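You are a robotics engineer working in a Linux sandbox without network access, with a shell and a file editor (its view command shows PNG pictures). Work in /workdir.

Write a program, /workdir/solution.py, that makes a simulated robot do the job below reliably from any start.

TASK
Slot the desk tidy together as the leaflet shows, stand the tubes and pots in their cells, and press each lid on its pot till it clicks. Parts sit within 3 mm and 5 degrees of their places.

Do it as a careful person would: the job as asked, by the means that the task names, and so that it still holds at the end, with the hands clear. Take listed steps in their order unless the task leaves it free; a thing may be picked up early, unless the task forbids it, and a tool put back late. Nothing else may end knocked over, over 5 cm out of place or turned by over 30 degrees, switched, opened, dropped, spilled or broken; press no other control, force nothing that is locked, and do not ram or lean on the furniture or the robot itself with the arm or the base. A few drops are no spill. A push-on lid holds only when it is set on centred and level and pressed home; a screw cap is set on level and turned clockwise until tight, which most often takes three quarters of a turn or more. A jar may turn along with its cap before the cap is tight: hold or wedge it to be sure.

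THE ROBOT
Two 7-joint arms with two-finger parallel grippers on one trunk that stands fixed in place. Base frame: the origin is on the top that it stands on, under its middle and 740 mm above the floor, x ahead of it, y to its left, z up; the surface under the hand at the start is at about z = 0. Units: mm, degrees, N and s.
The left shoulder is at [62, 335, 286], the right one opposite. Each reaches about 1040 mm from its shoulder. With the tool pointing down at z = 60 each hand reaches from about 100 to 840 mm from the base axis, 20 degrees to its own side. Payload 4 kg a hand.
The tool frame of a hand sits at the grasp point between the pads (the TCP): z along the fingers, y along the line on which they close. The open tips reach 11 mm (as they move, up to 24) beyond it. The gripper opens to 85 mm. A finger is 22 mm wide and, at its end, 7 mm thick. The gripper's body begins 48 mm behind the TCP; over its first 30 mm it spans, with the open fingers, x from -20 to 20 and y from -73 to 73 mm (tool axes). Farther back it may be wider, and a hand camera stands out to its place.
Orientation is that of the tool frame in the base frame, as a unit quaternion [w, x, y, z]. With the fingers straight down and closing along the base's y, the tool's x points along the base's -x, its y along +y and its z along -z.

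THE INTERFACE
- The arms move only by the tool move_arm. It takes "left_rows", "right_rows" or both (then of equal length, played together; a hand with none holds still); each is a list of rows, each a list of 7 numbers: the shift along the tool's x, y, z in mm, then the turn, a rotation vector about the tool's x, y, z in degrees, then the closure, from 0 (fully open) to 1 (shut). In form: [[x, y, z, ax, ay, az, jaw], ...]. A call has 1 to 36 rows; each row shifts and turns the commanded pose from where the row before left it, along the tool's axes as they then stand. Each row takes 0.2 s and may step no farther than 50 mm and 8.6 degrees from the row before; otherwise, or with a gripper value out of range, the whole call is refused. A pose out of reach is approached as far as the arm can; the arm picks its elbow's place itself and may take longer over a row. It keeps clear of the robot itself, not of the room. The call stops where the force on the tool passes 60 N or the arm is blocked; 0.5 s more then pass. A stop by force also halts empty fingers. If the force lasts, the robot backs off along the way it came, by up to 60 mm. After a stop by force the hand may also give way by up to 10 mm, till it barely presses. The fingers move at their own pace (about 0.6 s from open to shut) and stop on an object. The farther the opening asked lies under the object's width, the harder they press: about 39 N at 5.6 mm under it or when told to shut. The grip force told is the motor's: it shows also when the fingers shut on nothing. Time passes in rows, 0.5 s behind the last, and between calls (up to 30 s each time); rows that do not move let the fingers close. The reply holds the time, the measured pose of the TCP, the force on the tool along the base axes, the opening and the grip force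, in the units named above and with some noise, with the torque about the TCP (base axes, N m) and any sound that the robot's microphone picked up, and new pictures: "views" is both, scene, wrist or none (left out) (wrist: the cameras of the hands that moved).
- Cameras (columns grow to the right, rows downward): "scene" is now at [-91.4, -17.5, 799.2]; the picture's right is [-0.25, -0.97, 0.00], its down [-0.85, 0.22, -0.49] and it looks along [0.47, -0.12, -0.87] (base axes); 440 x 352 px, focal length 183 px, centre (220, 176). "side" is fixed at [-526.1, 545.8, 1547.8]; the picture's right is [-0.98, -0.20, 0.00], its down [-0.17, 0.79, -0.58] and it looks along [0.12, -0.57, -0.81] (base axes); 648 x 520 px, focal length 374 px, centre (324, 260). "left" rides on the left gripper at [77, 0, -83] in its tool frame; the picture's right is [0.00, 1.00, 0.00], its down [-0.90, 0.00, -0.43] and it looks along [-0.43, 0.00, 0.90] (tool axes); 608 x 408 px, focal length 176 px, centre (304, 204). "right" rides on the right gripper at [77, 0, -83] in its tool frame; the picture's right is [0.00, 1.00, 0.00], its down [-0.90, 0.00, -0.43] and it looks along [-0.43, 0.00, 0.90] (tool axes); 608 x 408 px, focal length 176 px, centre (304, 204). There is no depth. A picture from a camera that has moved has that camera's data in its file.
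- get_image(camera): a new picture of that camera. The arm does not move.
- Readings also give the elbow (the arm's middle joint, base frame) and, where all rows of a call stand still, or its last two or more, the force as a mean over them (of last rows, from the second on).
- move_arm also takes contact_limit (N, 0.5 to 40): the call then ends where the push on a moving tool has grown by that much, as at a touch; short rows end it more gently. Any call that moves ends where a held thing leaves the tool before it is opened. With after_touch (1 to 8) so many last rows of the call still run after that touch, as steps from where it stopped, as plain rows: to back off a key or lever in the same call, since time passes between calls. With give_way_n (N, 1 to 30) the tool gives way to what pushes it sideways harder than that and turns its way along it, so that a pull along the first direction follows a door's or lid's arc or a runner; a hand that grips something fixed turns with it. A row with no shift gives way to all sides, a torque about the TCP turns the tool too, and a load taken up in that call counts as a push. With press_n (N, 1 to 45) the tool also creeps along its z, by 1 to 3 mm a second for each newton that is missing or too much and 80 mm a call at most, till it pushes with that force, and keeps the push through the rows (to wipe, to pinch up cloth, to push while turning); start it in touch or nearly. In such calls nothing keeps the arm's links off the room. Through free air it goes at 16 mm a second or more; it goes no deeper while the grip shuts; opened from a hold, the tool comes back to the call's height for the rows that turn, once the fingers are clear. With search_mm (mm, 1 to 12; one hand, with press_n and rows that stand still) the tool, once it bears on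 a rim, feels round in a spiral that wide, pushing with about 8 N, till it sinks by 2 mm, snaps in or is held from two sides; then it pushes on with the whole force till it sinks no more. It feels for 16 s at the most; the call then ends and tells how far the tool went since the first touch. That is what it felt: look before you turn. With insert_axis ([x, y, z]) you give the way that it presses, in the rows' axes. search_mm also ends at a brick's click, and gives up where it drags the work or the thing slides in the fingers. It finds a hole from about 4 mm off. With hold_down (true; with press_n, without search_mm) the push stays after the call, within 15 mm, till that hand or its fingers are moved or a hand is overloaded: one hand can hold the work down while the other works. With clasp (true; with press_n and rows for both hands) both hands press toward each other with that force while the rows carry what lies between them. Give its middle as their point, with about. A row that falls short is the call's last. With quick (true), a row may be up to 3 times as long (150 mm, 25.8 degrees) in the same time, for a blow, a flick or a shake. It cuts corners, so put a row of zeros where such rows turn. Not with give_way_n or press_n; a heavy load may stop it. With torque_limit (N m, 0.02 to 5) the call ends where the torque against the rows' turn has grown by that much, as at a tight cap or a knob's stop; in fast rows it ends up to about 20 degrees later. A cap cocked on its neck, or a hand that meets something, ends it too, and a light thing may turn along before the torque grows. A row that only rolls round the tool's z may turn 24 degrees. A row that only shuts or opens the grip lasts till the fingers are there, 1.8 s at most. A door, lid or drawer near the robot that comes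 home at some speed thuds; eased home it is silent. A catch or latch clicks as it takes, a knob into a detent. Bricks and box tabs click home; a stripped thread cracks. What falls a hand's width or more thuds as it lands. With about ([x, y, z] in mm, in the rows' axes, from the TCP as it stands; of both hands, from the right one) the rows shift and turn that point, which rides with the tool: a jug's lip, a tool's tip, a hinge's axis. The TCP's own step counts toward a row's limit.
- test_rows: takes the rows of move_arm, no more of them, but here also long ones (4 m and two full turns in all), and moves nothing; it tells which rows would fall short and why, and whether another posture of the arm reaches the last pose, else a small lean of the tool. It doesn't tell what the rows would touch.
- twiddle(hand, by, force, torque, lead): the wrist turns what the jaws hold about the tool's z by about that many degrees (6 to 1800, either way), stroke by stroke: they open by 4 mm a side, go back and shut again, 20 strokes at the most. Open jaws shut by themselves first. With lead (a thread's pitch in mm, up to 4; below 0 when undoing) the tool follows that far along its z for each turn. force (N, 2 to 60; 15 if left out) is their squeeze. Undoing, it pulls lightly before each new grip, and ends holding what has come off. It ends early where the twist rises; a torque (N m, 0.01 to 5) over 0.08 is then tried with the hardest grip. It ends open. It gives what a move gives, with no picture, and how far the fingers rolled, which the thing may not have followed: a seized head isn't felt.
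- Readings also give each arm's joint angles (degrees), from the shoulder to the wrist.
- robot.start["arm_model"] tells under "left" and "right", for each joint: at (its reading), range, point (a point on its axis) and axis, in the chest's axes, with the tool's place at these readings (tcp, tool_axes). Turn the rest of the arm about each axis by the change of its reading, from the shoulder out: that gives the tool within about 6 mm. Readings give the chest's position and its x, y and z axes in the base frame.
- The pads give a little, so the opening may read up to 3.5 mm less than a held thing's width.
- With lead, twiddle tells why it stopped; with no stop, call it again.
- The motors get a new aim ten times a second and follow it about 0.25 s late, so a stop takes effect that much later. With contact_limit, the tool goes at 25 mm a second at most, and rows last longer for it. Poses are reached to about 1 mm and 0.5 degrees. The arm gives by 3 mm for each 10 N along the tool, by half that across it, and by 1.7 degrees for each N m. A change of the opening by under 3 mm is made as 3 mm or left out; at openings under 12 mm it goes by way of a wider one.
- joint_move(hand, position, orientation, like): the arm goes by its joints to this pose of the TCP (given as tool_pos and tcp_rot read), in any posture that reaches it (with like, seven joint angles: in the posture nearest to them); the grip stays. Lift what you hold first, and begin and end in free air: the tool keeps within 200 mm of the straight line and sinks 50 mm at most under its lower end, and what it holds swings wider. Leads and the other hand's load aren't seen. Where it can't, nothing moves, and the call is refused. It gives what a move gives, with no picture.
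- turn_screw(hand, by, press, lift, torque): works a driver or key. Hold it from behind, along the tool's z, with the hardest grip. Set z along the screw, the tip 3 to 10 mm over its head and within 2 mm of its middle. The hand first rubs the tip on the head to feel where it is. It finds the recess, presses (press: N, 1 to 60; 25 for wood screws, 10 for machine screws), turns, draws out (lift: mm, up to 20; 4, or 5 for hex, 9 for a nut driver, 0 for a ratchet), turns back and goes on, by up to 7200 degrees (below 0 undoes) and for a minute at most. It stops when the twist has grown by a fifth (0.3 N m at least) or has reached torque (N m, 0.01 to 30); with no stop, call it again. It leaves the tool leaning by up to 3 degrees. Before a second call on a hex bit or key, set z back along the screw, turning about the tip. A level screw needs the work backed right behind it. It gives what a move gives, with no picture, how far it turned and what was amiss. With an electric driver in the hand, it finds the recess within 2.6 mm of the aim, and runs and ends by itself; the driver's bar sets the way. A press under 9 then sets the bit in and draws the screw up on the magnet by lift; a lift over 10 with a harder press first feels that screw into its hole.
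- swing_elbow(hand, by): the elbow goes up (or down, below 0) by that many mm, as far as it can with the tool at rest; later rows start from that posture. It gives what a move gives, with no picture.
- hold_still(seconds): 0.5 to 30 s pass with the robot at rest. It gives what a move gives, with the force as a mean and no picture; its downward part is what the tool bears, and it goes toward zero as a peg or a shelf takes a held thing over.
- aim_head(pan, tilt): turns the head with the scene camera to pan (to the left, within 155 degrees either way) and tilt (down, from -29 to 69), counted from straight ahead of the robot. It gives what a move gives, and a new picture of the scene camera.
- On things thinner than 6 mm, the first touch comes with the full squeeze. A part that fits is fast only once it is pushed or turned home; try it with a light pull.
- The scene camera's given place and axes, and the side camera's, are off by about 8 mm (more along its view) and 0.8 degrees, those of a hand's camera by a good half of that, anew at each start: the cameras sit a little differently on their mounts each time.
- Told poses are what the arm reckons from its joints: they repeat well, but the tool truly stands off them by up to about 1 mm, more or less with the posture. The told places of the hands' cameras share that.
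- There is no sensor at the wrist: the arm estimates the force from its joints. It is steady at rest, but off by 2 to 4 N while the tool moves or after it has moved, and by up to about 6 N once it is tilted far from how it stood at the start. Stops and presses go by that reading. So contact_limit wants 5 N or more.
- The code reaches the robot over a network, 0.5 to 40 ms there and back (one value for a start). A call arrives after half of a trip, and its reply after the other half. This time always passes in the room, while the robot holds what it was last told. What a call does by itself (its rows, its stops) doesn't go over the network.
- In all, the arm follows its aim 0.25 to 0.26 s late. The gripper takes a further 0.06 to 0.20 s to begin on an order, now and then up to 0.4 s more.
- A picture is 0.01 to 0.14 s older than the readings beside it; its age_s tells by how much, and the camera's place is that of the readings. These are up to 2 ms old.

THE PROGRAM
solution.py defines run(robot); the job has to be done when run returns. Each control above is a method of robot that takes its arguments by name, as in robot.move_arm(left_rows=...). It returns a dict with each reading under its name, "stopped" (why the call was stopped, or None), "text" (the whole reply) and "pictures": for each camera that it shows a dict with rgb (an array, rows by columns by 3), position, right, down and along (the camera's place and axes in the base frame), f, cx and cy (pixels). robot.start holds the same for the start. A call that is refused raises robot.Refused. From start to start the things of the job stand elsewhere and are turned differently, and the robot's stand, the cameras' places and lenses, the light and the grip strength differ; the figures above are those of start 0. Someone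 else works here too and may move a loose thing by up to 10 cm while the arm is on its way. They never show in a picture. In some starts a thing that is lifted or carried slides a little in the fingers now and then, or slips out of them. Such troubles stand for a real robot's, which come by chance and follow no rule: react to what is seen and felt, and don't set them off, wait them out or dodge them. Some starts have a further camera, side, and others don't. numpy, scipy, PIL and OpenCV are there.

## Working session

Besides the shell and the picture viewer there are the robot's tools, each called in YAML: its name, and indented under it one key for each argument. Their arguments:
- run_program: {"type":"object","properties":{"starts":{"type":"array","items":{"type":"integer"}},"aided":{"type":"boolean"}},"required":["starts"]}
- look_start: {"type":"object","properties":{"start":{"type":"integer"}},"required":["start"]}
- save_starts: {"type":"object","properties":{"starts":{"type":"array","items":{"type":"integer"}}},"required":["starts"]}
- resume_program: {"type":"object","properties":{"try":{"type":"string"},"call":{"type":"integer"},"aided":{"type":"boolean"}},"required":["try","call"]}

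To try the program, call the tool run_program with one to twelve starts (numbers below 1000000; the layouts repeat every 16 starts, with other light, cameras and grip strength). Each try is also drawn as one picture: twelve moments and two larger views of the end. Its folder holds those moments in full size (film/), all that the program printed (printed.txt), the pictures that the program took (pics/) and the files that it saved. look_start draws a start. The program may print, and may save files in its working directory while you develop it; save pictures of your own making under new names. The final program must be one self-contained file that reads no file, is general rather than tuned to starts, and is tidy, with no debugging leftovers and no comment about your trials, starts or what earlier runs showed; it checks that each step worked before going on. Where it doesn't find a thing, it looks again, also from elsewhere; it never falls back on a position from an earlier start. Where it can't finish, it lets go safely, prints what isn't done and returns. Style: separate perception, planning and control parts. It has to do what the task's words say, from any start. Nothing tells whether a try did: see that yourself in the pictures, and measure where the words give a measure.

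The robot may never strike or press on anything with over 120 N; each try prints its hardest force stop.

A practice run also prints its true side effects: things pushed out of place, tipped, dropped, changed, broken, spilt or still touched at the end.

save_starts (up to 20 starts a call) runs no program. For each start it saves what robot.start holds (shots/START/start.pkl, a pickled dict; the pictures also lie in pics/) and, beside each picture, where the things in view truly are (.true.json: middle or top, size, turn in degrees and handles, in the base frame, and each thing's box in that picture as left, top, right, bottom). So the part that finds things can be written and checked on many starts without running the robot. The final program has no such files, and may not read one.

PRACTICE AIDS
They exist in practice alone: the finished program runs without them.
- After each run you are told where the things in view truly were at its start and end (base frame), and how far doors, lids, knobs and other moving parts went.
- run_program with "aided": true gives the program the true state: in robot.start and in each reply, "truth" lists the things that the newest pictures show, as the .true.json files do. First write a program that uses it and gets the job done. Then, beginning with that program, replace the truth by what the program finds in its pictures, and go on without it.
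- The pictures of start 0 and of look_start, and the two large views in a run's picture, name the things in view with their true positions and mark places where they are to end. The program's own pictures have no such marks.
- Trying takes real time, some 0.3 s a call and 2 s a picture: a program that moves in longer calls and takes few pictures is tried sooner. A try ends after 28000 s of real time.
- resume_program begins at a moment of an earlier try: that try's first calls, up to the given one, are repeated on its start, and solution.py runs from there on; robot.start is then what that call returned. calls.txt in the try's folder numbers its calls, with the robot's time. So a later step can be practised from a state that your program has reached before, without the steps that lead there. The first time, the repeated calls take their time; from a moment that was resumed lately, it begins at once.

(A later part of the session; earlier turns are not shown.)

```bash
cd /workdir; ls; ls dev dev/src; wc -l dev/src/*; cat dev/build.sh dev/final.sh dev/drops.py dev/rec.py
```

```text
dev
dump.py
pics
runs
shots
solution.py
start0
dev:
a.py
b.py
build.sh
cal0.py
dd.py
drops.py
dv.py
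e.py
e1.py
e2.py
e3.py
e4.py
e5.py
e6.py
e7.py
e8.py
e9.py
ed.py
fallback_016.py
final.sh
g1.py
g2.py
g3.py
lg.sh
mont.py
pr.sh
rec.py
sm.sh
src
sy.py
t.py
t2.py
t3.py
tplan.py
vt.py
xlib.py

dev/src:
00_head.py
05_robot.py
10_kit.py
20_view.py
22_search.py
25_base.py
26_parts.py
27_fallen.py
28_held.py
35_plan.py
40_arm.py
50_job.py
   150 dev/src/00_head.py
    29 dev/src/05_robot.py
   178 dev/src/10_kit.py
   240 dev/src/20_view.py
    53 dev/src/22_search.py
   106 dev/src/25_base.py
   105 dev/src/26_parts.py
   221 dev/src/27_fallen.py
    58 dev/src/28_held.py
   425 dev/src/35_plan.py
   162 dev/src/40_arm.py
   681 dev/src/50_job.py
  2408 total
#!/bin/bash
cd /workdir; cat dev/src/*.py "$@" > solution.py; python3 -c "import ast;ast.parse(open('solution.py').read())" && wc -l solution.py
#!/bin/bash
cd /workdir; cat dev/src/*.py | grep -v '^ *note(' > solution.py; python3 -c "import ast;ast.parse(open('solution.py').read())" && wc -l solution.py; python3 -m pyflakes solution.py 2>/dev/null


# ---- deliberate releases on the way ----
_carry=Job.carry_over
_D={}
def _drop_carry(self,target):
    part=self.hold.part
    if part not in _D and part in _D['which']:
        _D[part]=1; a=self.arm; rng=_D['rng']; h=self.carrying_height()
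        R=route(a,self.tool_for(target).at_height(h),h)
        n=int(rng.choice([1,2,2,3,3,4,len(R)//2+1,len(R)-1]))
        rows=a._rows(R[:n+2])
        for r in rows[n:]:
            r[6]=1-(part.width+8)/85; r[3]+=rng.normal()*_D['spin']
            k=np.linalg.norm(r[3:6]); r[3:6]=[float(x*min(1,8.5/max(k,1e-6))) for x in r[3:6]]
        a.asked=part.width+8
        a.reply=a.robot.move_arm(**{a.side+'_rows':rows[:36]}); a.aim=a.pose
        log('EVENT drop',part.name,n,a.pose.pos)
        a.hold=None; raise Dropped(a.pose.pos)
    return _carry(self,target)
Job.carry_over=_drop_carry
_run2=run
def run(robot):
    seed=int(abs(robot.start['left_tool_pos'][0])*10+abs(robot.start['right_tool_pos'][1])*70)
    _D.update(rng=np.random.default_rng(seed),which=SLOPING+SLOTTED,spin=2.0)
    del PARTS[7:]; del STEPS[4:]
    Job.review=lambda self,p: None
    _run2(robot)


# ---- development recorder ----
import pickle as _pk, sys as _sys, time as _tm
np.set_printoptions(precision=1,suppress=True,linewidth=200)
_S={'truth':[], 'n':0, 'time':0}
_LOGF=open('log.txt','w')
def log(*a):
    print(f"{_S['time']:.0f} v{_S['n']-1}",*a,file=_LOGF,flush=True)
_look=Arm.look
def _rec_look(self,*a,**k):
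    v=_look(self,*a,**k)
    f=_sys._getframe(1); tags=[]
    while f and len(tags)<4: tags.append(f.f_code.co_name); f=f.f_back
    _S['truth']=self.reply.get('truth') or []; _S['n']+=1; _S['time']=self.reply['time']
    with open('views.pkl','ab') as fh:
        _pk.dump(dict(tag='<'.join(tags),side=self.side,rgb=v.rgb.astype(np.uint8),f=v.focal,tool=(v.tool.pos,v.tool.rot),opening=v.opening,
                  mount=(self.mount.pos,self.mount.rot),time=self.reply['time'],truth=self.reply.get('truth')),fh)
    return v
Arm.look=_rec_look
def _extra(r): return [l[:170] for l in r['text'].split('\n') if l.strip() and not l.startswith(('left_','right_','time','chest','head','left joints','right joints','stopped','pictures','stops so far'))]
def _short(s): return s and ('TOUCH' if 'changed by as much' in s else s[-90:])
_follow=Arm.follow
def _rec_follow(self,poses,**o):
    s=_follow(self,poses,**o); _S['time']=self.reply['time']
    e=_extra(self.reply) if 'views' not in o else [l for l in _extra(self.reply) if 'heard' in l]
    if (s and 'changed by as much' not in s) or e: log('   !',_short(s),e,self.pose.pos,self.joints.round())
    return s
Arm.follow=_rec_follow
_sw=Arm.swing_to
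def _rec_sw(self,goal):
    j=self.joints; t=self.reply['time']; _sw(self,goal)
    if abs(self.joints[2])>12 or self.reply['stopped'] or self.reply['time']==t: log('   swing',j.round(),'->',self.joints.round(),self.pose.pos-goal.pos,round(self.reply['time']-t,1),self.reply['stopped'])
Arm.swing_to=_rec_sw
_NAME={p:p.name.replace(' tube',' pen tube').replace(' pot',' little pot' if p in POTS else ' pot') for p in PARTS}
for _p in SLOPING: _NAME[_p]='sloping panel'
def _tr(name,near=None):
    T=[t for t in _S['truth'] if t['name']==name]
    if near is not None: T.sort(key=lambda t:np.linalg.norm(np.array(t['centre'])-near))
    return T[0] if T else None
def _mid(p): return np.array([0,0,36.5 if p in SLOPING else p.height/2])
def _err(p,pose):
    t=pose and _tr(_NAME[p],pose.apply(_mid(p)))
    return f"err{pose.local(t['centre'])-_mid(p)} tilt{t['tilt']}" if t else ''
def _berr(pose):
    t=_tr('grooved base')
    return f"berr{pose.local(t['centre'])[:2]} {wrap(t['yaw']-pose.yaw):.1f}" if t else ''
def _fit(f): return f"s{f.share():.2f} n{f.count()} fl{f.count(FLUTES)}"
def _arm(j): a=j.arm; return f"{a.pose.pos} F{a.force} op{a.opening} {_short(a.reply['stopped']) or ''}"
def _held(j):
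    h=j.hold
    if not h: return ''
    d=h.taken@h.grasp.inverse(); sl=np.r_[d.apply(_mid(h.part))-_mid(h.part),turn_vector(d.rot)]
    return (f"SLIP{sl} " if np.abs(sl).max()>.01 else '')+'held '+_err(h.part,h.pose(j.arm.pose))
def note(tag,*a):
    if tag=='judged': pass
    elif tag=='neighbour':
        if a[1].share()<=.3 or apart(a[1].pose,a[2])>2 or a[1].pose.tilt>1: log('  neighbour',a[0].name,_fit(a[1]),a[2].local(a[1].pose.pos),round(a[1].pose.tilt),_err(a[0],a[1].pose))
    elif tag=='checked':
        j,p,f,g=a; T=_S['truth']; log('  checked',_fit(f),_err(p,f.pose),'guess',_err(p,g),'moved',g.local(f.pose.pos),turn_vector(g.rot.T@f.pose.rot))
    elif tag=='drag': q=a[0]; log('DRAG',q.arm.side,round(q.cost),q.tool.pos,q.shift)
    elif tag=='searched':
        j,p,s,place=a; sc=j.scene
        if not s.pose: return log('  searched nothing',place)
        log('  searched',p.name,f"{s.sureness:.2f}",s.pose.pos,round(s.pose.tilt),_err(p,s.pose))
        with open('scenes.pkl','ab') as fh:
            _pk.dump(dict(part=p.name,n=_S['n'],place=place,base=(sc.base.pos,sc.base.rot),racks=[(q.pos,q.rot) for q in sc.racks.values()],
              loose={k.name:(q.pos,q.rot) for k,q in sc.loose.items()},fitted=[k.name for k in sc.fitted],truth=[t for t in _S['truth'] if t['name']==_NAME[p]]),fh)
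    elif tag in('handover','standing up'):
        q=a[1]; log('PINCH',a[0].name,q and f'{q.arm.side} {q.cost:.0f} {q.tool.pos} lean{180-q.tool.tilt:.0f} w{q.width:.1f} to{q.goal.tilt:.0f}')
    elif tag in('pinching','pinched'): log(' ',tag,_arm(a[0]),'off',a[0].arm.pose.pos-a[1].tool.pos)
    elif tag=='offered': j,p,f,pose,g,q=a; log(' ',tag,_fit(f),_err(p,f.pose),'own',_err(p,pose),round(pose.tilt,1),'guess',_err(p,g),q and f'{q.cost:.0f} {q.grasp.pos}')
    elif tag=='found' or (tag=='confirm' and len(a)==2): log(' ',tag,a[0].name,f"{a[1].sureness:.2f}",a[1].pose and a[1].pose.pos[:2],_err(a[0],a[1].pose))
    elif tag=='confirm': log(' ',tag,_fit(a[1]),'own',_fit(a[2]),_err(a[0],a[2].pose))
    elif tag=='calibrated': d=CAMERA_MOUNT.inverse()@a[0]; log(tag,d.pos,turn_vector(d.rot),_fit(a[1]),a[1].pose.pos,_berr(a[1].pose))
    elif tag=='rack': log(tag,a[1].pose.pos,round(a[1].pose.yaw,1),_fit(a[1]))
    elif tag in('track','refound'): log(' ',tag,_fit(a[1]),'moved',a[0].scene.base.local(a[1].pose.pos)[:2],_berr(a[1].pose),_held(a[0]))
    elif tag=='plan': q=a[1]; log('PART',a[0].name,q.arm.side,round(q.cost),q.grasp.pos,round(math.degrees(math.acos(-q.grasp.rot[2,2]))),q.spin_from,q.spin_to)
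    elif tag=='seated': log(' ',tag,a[1],round(a[2],1),_arm(a[0]),_held(a[0]))
    elif tag=='inspect':
        j,p,f,pose=a; t=_tr(_NAME[p],f.pose.apply(_mid(p))); b=_tr('grooved base')
        log(' ',tag,p.name,_fit(f),(pose.pos-p.home.pos)[:2],t and b and f"TRUE{level(*b['centre'][:2],0,b['yaw']).local(t['centre'])-p.home.apply(_mid(p))} tilt{t['tilt']}")
    elif tag=='lies': log(tag,_tr(_NAME[a[1]],a[0].arm.pose.pos*[1,1,0]),[t for t in _S['truth'] if t['tilt']>5])
    else: log(' ',tag,*[_arm(x) if isinstance(x,Scout) else x for x in a])
_run=run
def run(robot):
    try: _run(robot)
    finally: log('END'); print('time',_S['time'],'views',_S['n'])
```

```bash
cd /workdir; cat dev/src/50_job*
```

```text
class Stuck(Exception):
    """The job can't be finished."""


class Baffled(Stuck):
    """A part can't be got hold of as things stand."""


class Dropped(Exception):
    """A held part has left the fingers, at the place that is given."""


SURE = 0.28
CENTRED = 1.3


class Scout:
    """Moves the hands' cameras about and keeps the scene up to date.

    `strayed` tells where the parts that have gone astray were last, `stands` where a part can be put back.
    While it isn't `thorough`, it gives up soon on a part that is hard to find or to get at."""

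    def __init__(self, robot):
        self.arms = [Arm(robot, "right"), Arm(robot, "left")]
        self.scene = Scene()
        self.strayed = {}
        self.stands = {}
        self.thorough = False

    @property
    def hold(self):
        return self.arm.hold

    def use(self, arm):
        """Goes on with this arm, once the other has made way; with None, both make way."""
        for other in self.arms:
            if other is not arm and apart(other.aim, parking_pose(other)) > 50.0:
                self.arm = other
                self.go(parking_pose(other))
        self.arm = arm

    def use_for(self, place):
        """Takes the arm that is well placed to look at a place."""
        def cost(arm):
            return abs(np.linalg.norm((arm.shoulder - place)[:2]) - 430.0) - 120.0 * (arm is self.arm)

        self.use(min(self.arms, key=cost))

    def go(self, goal, height=LOOKING_HEIGHT):
        stopped = self.arm.travel(goal, height)
        self.check_hold()
        if stopped:
            raise Stuck(f"the {self.arm.side} arm didn't get through ({stopped})")

    def check_hold(self):
        if self.arm.has_dropped:
            self.arm.hold = None
            raise Dropped(self.arm.pose.pos)

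    def views_from(self, poses):
        views = []
        for pose in poses:
            self.arm.travel(pose, LOOKING_HEIGHT)
            views.append(self.arm.look())
        return views

    def overview(self, place, distance):
        """Views of a place from three sides, from high up."""
        self.arm.asked = FULL_OPENING
        return self.views_from(overview_poses(self.arm, place, distance))

    def look_round(self, place):
        """Views of a place from all round, in which the known things near it are looked at again."""
        self.use_for(place)
        self.arm.asked = FULL_OPENING
        views = self.views_from(ring_poses(self.arm, place, obstacles(None, self.scene, self.arms)))
        scene = self.scene
        if np.linalg.norm(scene.base.pos - place) < 200.0:
            self.locate_tidy(views)
        for part, pose in list(scene.loose.items()):
            if np.linalg.norm(pose.pos - place) < 130.0 and part not in self.strayed:
                blockers = scene.solids(but=[part])
                if isinstance(part, Panel):
                    fit = fit_standing_panel(views, part, scene.seat(part), blockers)
                else:
                    fit = fit_round(views, part, pose, blockers)
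                note('neighbour', part, fit, pose)
                if fit.share() > 0.3:
                    scene.loose[part] = fit.pose
        return views

    def survey(self):
        """Finds the base, sets each hand's camera true on it, and finds the parts."""
        self.arms[1].swing_to(parking_pose(self.arms[1]))
        self.arms[0].swing_to(survey_poses(self.arms[0])[0])
        views, close_views = [], []
        for arm in self.arms:
            self.use(arm)
            own = self.views_from(survey_poses(arm))
            close_views += self.set_camera_true(own)
            for view in own:
                view.remount(arm.mount)
            views += own
        for rack in RACKS:
            self.locate_rack(rack, views, close_views)
        for part in TUBES + POTS + LIDS:
            sighting = find_round(views, part, Area(*TABLE), self.scene)
            note('found', part, sighting)
            if sighting.sureness > SURE:
                self.scene.loose[part] = sighting.pose
        self.stands = dict(self.scene.loose)

    def set_camera_true(self, views):
        for _ in range(3):
            base = max((find_bare_base(view) for view in views), key=Fit.count)
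            if base.share() > 0.6 and base.count() > 150:
                close_views = self.views_from(calibration_poses(self.arm, base.pose))
                mount, fit = calibrate(close_views, base.pose)
                note('calibrated', mount, fit)
                if fit.share() > 0.7 and front_redness(close_views, fit.pose) > 0.1:
                    self.arm.mount, self.scene.base = mount, fit.pose
                    return close_views
            views = self.overview(np.array([250.0, 0.0, 0.0]), 420.0)
        raise Stuck("the base was not found")

    def locate_rack(self, rack, views, close_views):
        for _ in range(2):
            fit = find_rack(views, close_views, rack, self.scene.base)
            note('rack', rack, fit)
            if fit.count(FLUTES) > 60 and fit.share() > 0.3:
                self.scene.racks[rack] = fit.pose
                self.scene.loose.update({panel: self.scene.seat(panel) for panel in rack.panels})
                return
            views, close_views = self.overview(np.array([380.0, 50.0, 0.0]), 380.0), []
        raise Stuck(f"the {rack.name} was not found")

    def locate_tidy(self, views, blockers=(), trifle=0.0):
        """Brings the base's pose up to date, unless it has shifted by less than a trifle."""
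        scene = self.scene
        fit = follow_tidy(views, scene, blockers)
        note('track', self, fit)
        if fit.share() < 0.42:
            moved = find_tidy(views, scene, blockers)
            note('refound', self, moved)
            fit = moved if moved.share() > max(0.45, fit.share() + 0.12) else fit
        if fit.share() > 0.33 and fit.count() > 25 and apart(fit.pose, scene.base) >= trifle:
            scene.base = fit_tidy(views, scene, fit.pose, blockers, (2, 2), grid_only=True).pose

    def spot(self, part, views, place):
        """The likeliest pose that the views show for a missing part."""
        sightings = [] if isinstance(part, Panel) else [find_round(views, part, Area(*TABLE), self.scene)]
        if not sightings or sightings[0].sureness < 2 * SURE:
            sightings.append(find_any_way(views, part, self.scene, place, 150.0))
        return max(sightings, key=lambda sighting: sighting.sureness)

    def search_near(self, part, place):
        """The likeliest sighting of a part round a place; one that is off to the side is looked at again."""
        for _ in range(2):
            views = self.look_round(place)
            sighting = self.spot(part, views, place) if len(views) > 1 else Sighting(0.0, None)
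            note('searched', self, part, sighting, place)
            if sighting.sureness < SURE / 2:
                break
            middle = sighting.pose.apply(part.middle) * [1, 1, 0]
            if np.linalg.norm(middle - place) < 70.0:
                return sighting
            place = middle
        return Sighting(0.0, None)

    def search_for(self, part, last):
        """Looks for a part round the place where it last was, and then all over the table."""
        self.scene.loose.pop(part, None)
        self.scene.fitted.pop(part, None)
        self.strayed[part] = last = last * [1, 1, 0]
        places = [np.array([x, y, 0.0]) for x in (220.0, 440.0) for y in (-300.0, -60.0, 180.0) if self.thorough]
        best = Sighting(SURE, None)
        for place in sorted([last, *places], key=lambda place: np.linalg.norm(place - last)):
            best = max(best, self.search_near(part, place), key=lambda sighting: sighting.sureness)
            if best.sureness > 1.3 * SURE:
                break
        if not best.pose:
            raise Baffled(f"the {part.name} was not found")
        self.note_found(part, best.pose)

    def note_found(self, part, pose):
        """Enters a part that was missing in the scene."""
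        scene = self.scene
        self.strayed[part] = pose.apply(part.middle)
        if isinstance(part, Panel) and pose.tilt < 12.0:
            if np.linalg.norm(pose.pos - scene.base.apply(part.home.pos)) < 2.5:
                scene.fitted[part] = part.home
                return
            if np.linalg.norm(pose.pos - scene.seat(part).pos) < 2.5:
                pose = scene.seat(part)
                del self.strayed[part]
        elif pose.tilt < UPRIGHT:
            pose = level(*pose.pos[:2], pose.pos[2] if pose.pos[2] > 5.0 else 0.0)
        scene.loose[part] = pose

    def sight(self, part, views, sure=SURE):
        """Where the views show a loose part, about where it was, and how far its top leans aside; None if it is gone."""
        scene = self.scene
        if not isinstance(part, Panel):
            sighting = sight_round(views, part, scene.loose[part], scene.solids(but=[part]))
            if sighting.sureness <= sure:
                sighting = find_round(views[-1:], part, around(scene.loose[part].pos, 130.0), scene)
            note('confirm', part, sighting)
            return sighting.pose if sighting.sureness > sure else None, 0.0
        rack = next(rack for rack in RACKS if part in rack.panels)
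        fit = fit_rack(views, rack, scene.racks[rack], [panel for panel in rack.panels if panel in scene.loose])
        seat = fit.pose @ rack.seat(part) if fit.share() > 0.4 else scene.seat(part)
        own = fit_standing_panel(views, part, seat)
        note('confirm', part, fit, own)
        return seat if own.share() > 0.25 else None, top_offset(part, own.pose, seat)

    def track(self, trifle=0.0):
        """Looks how the held part sits in the fingers, and where the tidy is."""
        view = self.arm.look()
        self.check_hold()
        if self.hold:
            self.hold.update(view)
        self.locate_tidy([view], [self.hold.solid(view.tool)] if self.hold else [], trifle)
        return view

    def inspect(self, part):
        """Looks straight down on a fitted part.  Returns its pose in the base's frame; None if it isn't at its place."""
        scene = self.scene
        self.go(overhead(self.arm, (scene.base @ part.home).apply(part.height * UP)))
        views = [self.track()]
        guess, blockers = scene.base @ part.home, scene.solids(but=[part])
        if isinstance(part, Panel):
            fit = fit_standing_panel(views, part, guess, blockers)
        else:
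            fit = fit_round(views, part, guess, blockers, (6, 3, 2))
        pose = scene.base.inverse() @ fit.pose
        note('inspect', self, part, fit, pose)
        return pose if fit.share() > 0.4 else None


class Handler(Scout):
    """Takes parts into a hand, however they stand or lie, and sets them down."""

    def reach(self, goal, way_out):
        """Brings the fingers to the goal, the last bit against the way out.  Returns whether nothing was in the way."""
        above = goal.shifted((DEEPEST + 8.0) * way_out)
        self.go(above)
        self.arm.settle(above, 0.4)
        return not self.arm.guide(above, straight(above, goal, 5.0), contact_limit=8.0)

    def withdraw(self, opening, way_out=UP):
        """Opens the fingers and draws back."""
        arm = self.arm
        arm.hold = None
        arm.grip(min(opening, FULL_OPENING))
        arm.move(arm.aim.shifted((DEEPEST + 8.0) * way_out), 10.0)
        arm.move(arm.aim.at_height(max(arm.aim.pos[2], LOOKING_HEIGHT + 20.0)))

    def give_up_grip(self, opening, way_out):
        note('missed', self)
        self.scene.bumps.append(self.arm.tips)
        self.withdraw(opening, way_out)

    def grip_top(self, part, pose):
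        """Shuts the fingers on the top of a part.  Returns whether they hold it."""
        arm = self.arm
        arm.grip(gripping_opening(part))
        note('grip', self)
        if abs(arm.opening - part.width) < 2.5:
            taken = between_pads(part, pose.inverse() @ arm.pose)
            arm.hold = Hold(part, arm.opening, taken, taken, arm.look() if isinstance(part, Panel) else None)
        return bool(arm.hold)

    def take_standing(self, part, plan):
        """Grips a part by its top, after a look whether it is still there.  Returns whether that worked."""
        scene, planned_at = self.scene, self.scene.loose[part]
        self.use(plan.arm)
        arm = self.arm
        arm.asked = approach_opening(part)
        self.go((spun(planned_at, plan.spin_from) @ plan.grasp).at_height(max(LOOKING_HEIGHT, planned_at.pos[2] + 150.0)))
        views = [arm.look()]
        seen, aside = self.sight(part, views)
        if not seen:
            self.search_for(part, planned_at.pos)
            return False
        scene.loose[part] = seen
        if apart(seen, planned_at) > 8.0:
            return False
        pose = spun(seen, plan.spin_from)
        arm.asked = opening = approach_opening(part) + 2.0 * max(0.0, aside - 1.0)
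        clear = self.reach(pose @ plan.grasp, UP)
        still, _ = self.sight(part, [*views[:isinstance(part, Panel)], arm.look()], SURE / 2)
        if clear and still and apart(still, seen) < 4.0 and self.grip_top(part, pose):
            self.lift_off(part)
            return True
        self.give_up_grip(opening, UP)
        self.search_for(part, seen.pos)
        return False

    def take_leaning(self, panel, plan):
        """Straddles the top edge of a panel that has strayed, swings it upright and grips it.  Returns whether that worked."""
        pose = self.scene.loose[panel]
        self.use(plan.arm)
        arm, start, goal = self.arm, astride(panel, pose, plan.grasp), panel.stood_up(pose) @ plan.grasp
        arm.asked = approach_opening(panel)
        self.reach(start, -start.rot[:, 2])
        note('astride', self, start.pos)
        if np.linalg.norm(arm.pose.pos - start.pos) < 4.5:
            above = goal @ level(0.0, 0.0, min(0.0, goal.local(start.pos)[2]))
            arm.follow(straight(arm.aim, above, 4.0) + straight(above, goal, 5.0), contact_limit=10.0)
            note('righted', self, goal.pos)
            if apart(arm.pose, goal) < 6.0 and self.grip_top(panel, panel.stood_up(pose)):
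                self.lift_off(panel)
                return True
        self.give_up_grip(approach_opening(panel), -start.rot[:, 2])
        self.search_for(panel, pose.apply(panel.middle))
        return False

    def lift_off(self, part):
        del self.scene.loose[part]
        self.arm.move(self.arm.aim.shifted(15.0 * UP), 5.0)

    def check_grip(self):
        """Holds a panel up, so that the other hand's camera can tell how it sits in the fingers."""
        holder, hold = self.arm, self.hold
        self.go(showing_pose(), self.carrying_height())
        reference = holder.look()
        hold.update(reference)
        self.check_hold()
        guess = hold.pose(holder.pose)
        self.arm, = (arm for arm in self.arms if arm is not holder)
        self.arm.asked = FULL_OPENING
< truncated lines 333-348 >
...rip(pinch.width - 9.0)
            note('pinched', self, pinch)
            if abs(arm.opening - pinch.width) < 6.0:
                grasp = self.scene.loose[part].inverse() @ arm.pose
                arm.hold = Hold(part, arm.opening, grasp, grasp)
                self.lift_off(part)
                return True
        self.give_up_grip(opening, way_out)
        self.search_for(part, pinch.tool.pos)
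        return False

    def drag(self, panel, drag):
        """Bears on a fallen panel with the shut fingers and drags it along."""
        self.use(drag.arm)
        arm = self.arm
        arm.asked = 0.0
        self.reach(drag.tool.shifted(-8.0 * UP), UP)
        note('bearing', self, drag.tool.pos)
        arm.move(arm.aim.shifted(drag.shift), 4.0, press_n=7.0)
        note('dragged', self)
        self.withdraw(0.0)
        self.search_for(panel, arm.pose.pos)

    def hand_over(self, panel, pinch):
        """Picks up a lying panel and passes it to the other hand.  Returns that hand's plan; None if it failed."""
        scene, lay = self.scene, self.scene.loose[panel]
        if not self.pinch(panel, pinch):
            return None
        giver, taker = sorted(self.arms, key=lambda arm: arm is not pinch.arm)
        self.go(pinch.goal @ giver.hold.grasp, pinch.goal.pos[2])
        views, guess = [giver.look()], giver.hold.pose(giver.pose)
        self.check_hold()
        self.arm, taker.asked = taker, approach_opening(panel) + 10.0
        views += self.views_from(poses_beside(panel, guess, taker))
        fit = fit_held_by_edges(views, panel, guess)
        pose = fit_any_way(views[1:], panel, fit.pose, reaches=(2, 1.5), slack=(1, 1, 1, 0.5, 0.5, 0.5)).pose
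        plan = plan_passing(panel, pose, giver.pose, giver.opening, taker, scene, obstacles(panel, scene, self.arms))
        note('offered', self, panel, fit, pose, guess, plan)
        if plan and fit.share() > 0.4 and not giver.has_dropped:
            if self.reach(pose @ plan.grasp, pose.rot[:, 2]) and self.grip_top(panel, pose):
                self.arm = giver
                self.withdraw(pinch.width + 12.0, -giver.pose.rot[:, 2])
                self.use(taker)
                return plan
            self.give_up_grip(approach_opening(panel) + 10.0, pose.rot[:, 2])
        self.use(giver)
        self.check_hold()
        self.set_down(lay)
        self.search_for(panel, lay.pos)
        return None

    def set_down(self, pose):
        """Brings the held part to a pose on the table or on a tray, and lets it go there."""
        arm, opening = self.arm, self.hold.opening + 9.0
        goal = pose @ self.hold.grasp
        self.go(goal.shifted(30.0 * UP), self.carrying_height())
        arm.move(goal.shifted(-6.0 * UP), 3.0, contact_limit=6.0)
        note('set down', self, goal.pos)
        self.withdraw(opening, -arm.pose.rot[:, 2])

    def carrying_height(self):
        return TALLEST + 35.0 + np.linalg.norm(self.hold.grasp.pos)

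    def pick_up_panel(self, panel, may_drag):
        """Takes one step toward holding a fallen panel by its top.  Returns the plan for it once it is so held."""
        scene, middle = self.scene, self.scene.loose[panel].apply(panel.middle)
        pinch = plan_handover(panel, scene, self.arms)
        note('handover', panel, pinch)
        awkward = not pinch or (may_drag and pinch.cost > AWKWARD)
        if awkward and not self.thorough and np.linalg.norm(middle - scene.base.pos) > 150.0:
            raise Baffled(f"the {panel.name} lies badly")
        drag = plan_drag(panel, scene, self.arms) if awkward else None
        if drag:
            note('drag', drag)
            self.drag(panel, drag)
        elif pinch:
            return self.hand_over(panel, pinch)
        else:
            scene.bumps.clear()
            self.search_for(panel, middle)
        return None

    def stand_up(self, part):
        """Stands a fallen cup or lid up again, where it or a fitted part stood before."""
        scene = self.scene
        places = [pose.pos * [1, 1, 0] for other, pose in self.stands.items() if other is part or other in scene.fitted]
        pinch = plan_standing_up(part, [*places[-3:], scene.loose[part].apply(part.middle) * [1, 1, 0]], scene, self.arms)
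        note('standing up', part, pinch)
        if not pinch:
            raise Baffled(f"the {part.name} lies out of the fingers' reach")
        if self.pinch(part, pinch):
            self.set_down(pinch.goal)
            self.search_for(part, pinch.goal.pos)

    def take(self, part):
        """Gets the part into a hand, held by its top.  Returns the plan for it; None if it turns out to be fitted."""
        scene = self.scene
        scene.bumps.clear()
        if part not in scene.loose:
            self.search_for(part, self.strayed.get(part, MEETING_PLACE))
        for tries in range(8):
            if part in scene.fitted:
                return None
            plan = plan_taking(part, scene, self.arms, self.arm)
            if plan:
                note('plan', part, plan)
                if isinstance(part, Panel):
                    taking = self.take_leaning if part in self.strayed else self.take_standing
                else:
                    taking = self.take_standing
                    if part not in self.stands or scene.loose[part].pos[2] < 5.0:
                        self.stands[part] = scene.loose[part]
                plan = plan if taking(part, plan) else None
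            elif isinstance(part, Panel):
                plan = self.pick_up_panel(part, may_drag=tries % 3 < 2)
            else:
                self.stand_up(part)
            if plan:
                return plan
        raise Baffled(f"the {part.name} could not be taken")


class Job(Handler):
    """Fits the parts in the leaflet's order."""

    def tool_for(self, pose):
        """The tool's pose that brings the held part to a pose in the base's frame."""
        return self.scene.base @ pose @ self.hold.grasp

    def misplacement(self, target):
        """How far the held part is off the target: a shift in the base's axes, and the tilt."""
        pose = self.scene.base.inverse() @ self.hold.pose(self.arm.pose)
        return pose.pos - target.pos, pose.tilt

    def carry_over(self, target):
        """Carries the held part to above its place, and looks there how things stand."""
        height = self.carrying_height()
        for _ in range(3):
            goal = self.tool_for(target).at_height(height)
            self.go(goal, height)
            self.track()
            if apart(self.tool_for(target), goal) < 15.0:
                break

    def hover(self, pose):
        """Brings the held part exactly to a pose in the base's frame, after a last look.  Returns the tool's pose."""
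        for _ in range(3):
            self.carry_over(pose)
            self.arm.move(self.tool_for(pose.shifted(UP)))
            before = self.scene.base
            self.track(trifle=5.0)
            if self.scene.base is before:
                break
        goal = self.tool_for(pose)
        self.arm.move(goal)
        self.arm.settle(goal, 0.3)
        self.check_hold()
        return goal

    def seated(self, target):
        """Whether the held part has gone all the way down, and a panel level too."""
        part = self.hold.part
        self.hold.update(self.arm.look())
        self.check_hold()
        shift, tilt = self.misplacement(target)
        note('seated', self, shift, tilt)
        if isinstance(part, Panel):
            return shift[2] < (4.0 if part in self.strayed else 2.2) and tilt < 2.0
        return shift[2] < 27.0

    def slot_sloping(self, panel, target):
        for aside, beyond in ((0.0, 0.0), (0.0, 2.0), (1.5, 2.0), (-1.5, 2.0), (3.0, 4.0), (-3.0, 4.0)):
            dip, rest = tilt_in(panel, self.hold, aside, beyond)
            start = self.hover(dip[0])
            trim = start.inverse() @ self.arm.aim
            if not self.arm.follow([self.tool_for(pose) @ trim for pose in dip[1:]], contact_limit=6.0):
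                self.arm.follow([self.tool_for(pose) @ trim for pose in rest], contact_limit=8.0)
                if self.seated(target):
                    return True
            note('retry', self)
            self.arm.move(self.arm.aim.shifted(14.0 * UP), 4.0)
        return False

    def lower_in(self, part, target):
        for aside in ((0, 0), (0, 0), (0, 1), (0, -1), (1, 0), (-1, 0), (0, 2), (0, -2)):
            pose = target @ level(*(1.5 if isinstance(part, Panel) else 4.0) * np.array(aside), 0.0)
            start = self.hover(pose.shifted(entry_height(part) * UP))
            self.arm.guide(start, straight(start, self.tool_for(pose.shifted(-5.0 * UP)), 4.0), contact_limit=8.0)
            if self.seated(target):
                return True
            self.arm.move(self.arm.aim.at_height(start.pos[2]), 8.0)
        return False

    def press_on(self, lid, target):
        for _ in range(2):
            pose = Pose(self.scene.fitted[lid.pot].pos + (lid.pot.height - PLUG) * UP, target.rot)
            start = self.hover(pose.shifted(entry_height(lid) * UP))
            self.arm.guide(start, straight(start, self.tool_for(pose.shifted(-3.0 * UP)), 2.0), contact_limit=8.0)
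            self.check_hold()
            note('touch', self, self.misplacement(pose))
            for options in ({}, {"search_mm": 5.0}):
                clicked = self.arm.press(28.0, **options)
                note('press', self, self.misplacement(pose))
                if clicked:
                    return True
            self.arm.move(self.arm.aim.at_height(start.pos[2]), 4.0)
        return False

    def let_go(self, part):
        """Lets a fitted part go.  Returns where the tool stood, in the base's frame."""
        self.arm.hold = None
        self.arm.grip(release_opening(part))
        stood = self.scene.base.inverse() @ self.arm.pose
        self.withdraw(release_opening(part))
        return stood

    def centre(self, part, stood):
        """Shifts a cup, or a pot by its lid's knob, to the middle of its cell.  Returns whether it is there.

        It is gripped again just where the tool stood when it was let go, so only the shift need be exact."""
        for tries_left in range(3, -1, -1):
            pose = self.inspect(part)
            if not pose:
                return False
            self.scene.fitted[part] = pose
            if apart(pose, part.home) < CENTRED or not tries_left:
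                return True
            arm, tool = self.arm, self.scene.base @ stood
            self.reach(tool, UP)
            arm.settle(tool, 0.3)
            arm.grip(gripping_opening(part))
            shift = self.scene.base.rot @ (part.home.pos - pose.pos)
            arm.follow([arm.aim.shifted(2.0 * UP), *[arm.aim.shifted(2.0 * UP + shift)] * 2, arm.aim.shifted(shift)])
            note('shifted', self, shift)
            stood = self.let_go(part)

    def straighten(self, panel):
        """Sets a sloping panel upright if it leans in its groove, as the slotted panels need it."""
        pose = self.inspect(panel)
        aside = top_offset(panel, pose, panel.home) if pose else 0.0
        plan = aside > 2.5 and plan_taking(panel, self.scene, self.arms, self.arm)
        if plan and plan.cost < CRAMPED:
            self.use(plan.arm)
            self.arm.asked = approach_opening(panel) + 2.0 * aside
            if self.reach(self.scene.base @ panel.home @ plan.grasp, UP):
                self.arm.grip(gripping_opening(panel))
            note('straightened', self, aside)
            self.let_go(panel)

    def install(self, part):
        """Takes a part and fits it, or looks where it has got to instead."""
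        if part is SLOTTED[0]:
            for panel in SLOPING:
                self.straighten(panel)
        plan = self.take(part)
        if not plan:
            return
        target = spun(part.home, plan.spin_to)
        fitting = self.slot_sloping if part in SLOPING else self.press_on if part in LIDS else self.lower_in
        if isinstance(part, Panel) and part in self.strayed:
            self.check_grip()
        fits = fitting(part, target)
        if not fits and isinstance(part, Panel):
            self.check_grip()
            fits = fitting(part, target)
        if fits:
            stood = self.let_go(part)
            self.scene.fitted[part] = part.home
            if self.inspect(part) if isinstance(part, Panel) else self.centre(part, stood):
                return
        else:
            self.set_down(self.stands[part])
        self.search_for(part, self.arm.pose.pos)

    def fit(self, part):
        for _ in range(5):
            try:
                self.install(part)
            except Dropped as drop:
                note('DROPPED', self)
                self.search_for(part, *drop.args)
            if part in self.scene.fitted:
                return
        raise Baffled(f"the {part.name} would not go in")

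    def do_step(self, parts):
        """Fits the parts of one step.  One that is hard to get at waits till the others are out of its way."""
        for self.thorough in (False, True) if len(parts) > 1 else (True,):
            for part in parts:
                if part not in self.scene.fitted:
                    with contextlib.suppress(*[Baffled] * (not self.thorough)):
                        if part in self.strayed:
                            self.scene.loose.pop(part, None)
                        self.fit(part)

    def review(self, part):
        """A last look at a tube or at a lidded pot, which is centred again if it has shifted."""
        pose = self.inspect(part)
        if not pose:
            self.search_for(part, self.scene.base.apply(part.home.pos))
            self.fit(part)
        elif apart(pose, part.home) > CENTRED + 1.0:
            self.scene.fitted[part] = pose
            plan = plan_taking(part, self.scene, self.arms, self.arm)
            if plan and plan.cost < CRAMPED:
                self.use(plan.arm)
                self.arm.asked = release_opening(part)
                self.centre(part, spun(pose, plan.spin_from) @ plan.grasp)

    def do(self):
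        self.survey()
        for step in STEPS:
            self.do_step(step)
        for part in TUBES + LIDS:
            self.review(part)

    def clear_hands(self):
        """Sets down what a hand may still hold, and takes both hands out of the way."""
        for self.arm in self.arms:
            with contextlib.suppress(Stuck, Dropped):
                if self.hold:
                    self.set_down(self.stands.get(self.hold.part, self.hold.pose(self.arm.pose).at_height(0.0)))
        self.use(None)


def run(robot):
    job = Job(robot)
    try:
        job.do()
    except (Stuck, robot.Refused) as trouble:
        print(f"Not finished: {trouble}.  Not fitted:", ", ".join(part.name for part in PARTS if part not in job.scene.fitted))
    with contextlib.suppress(Stuck, robot.Refused):
        job.clear_hands()
```

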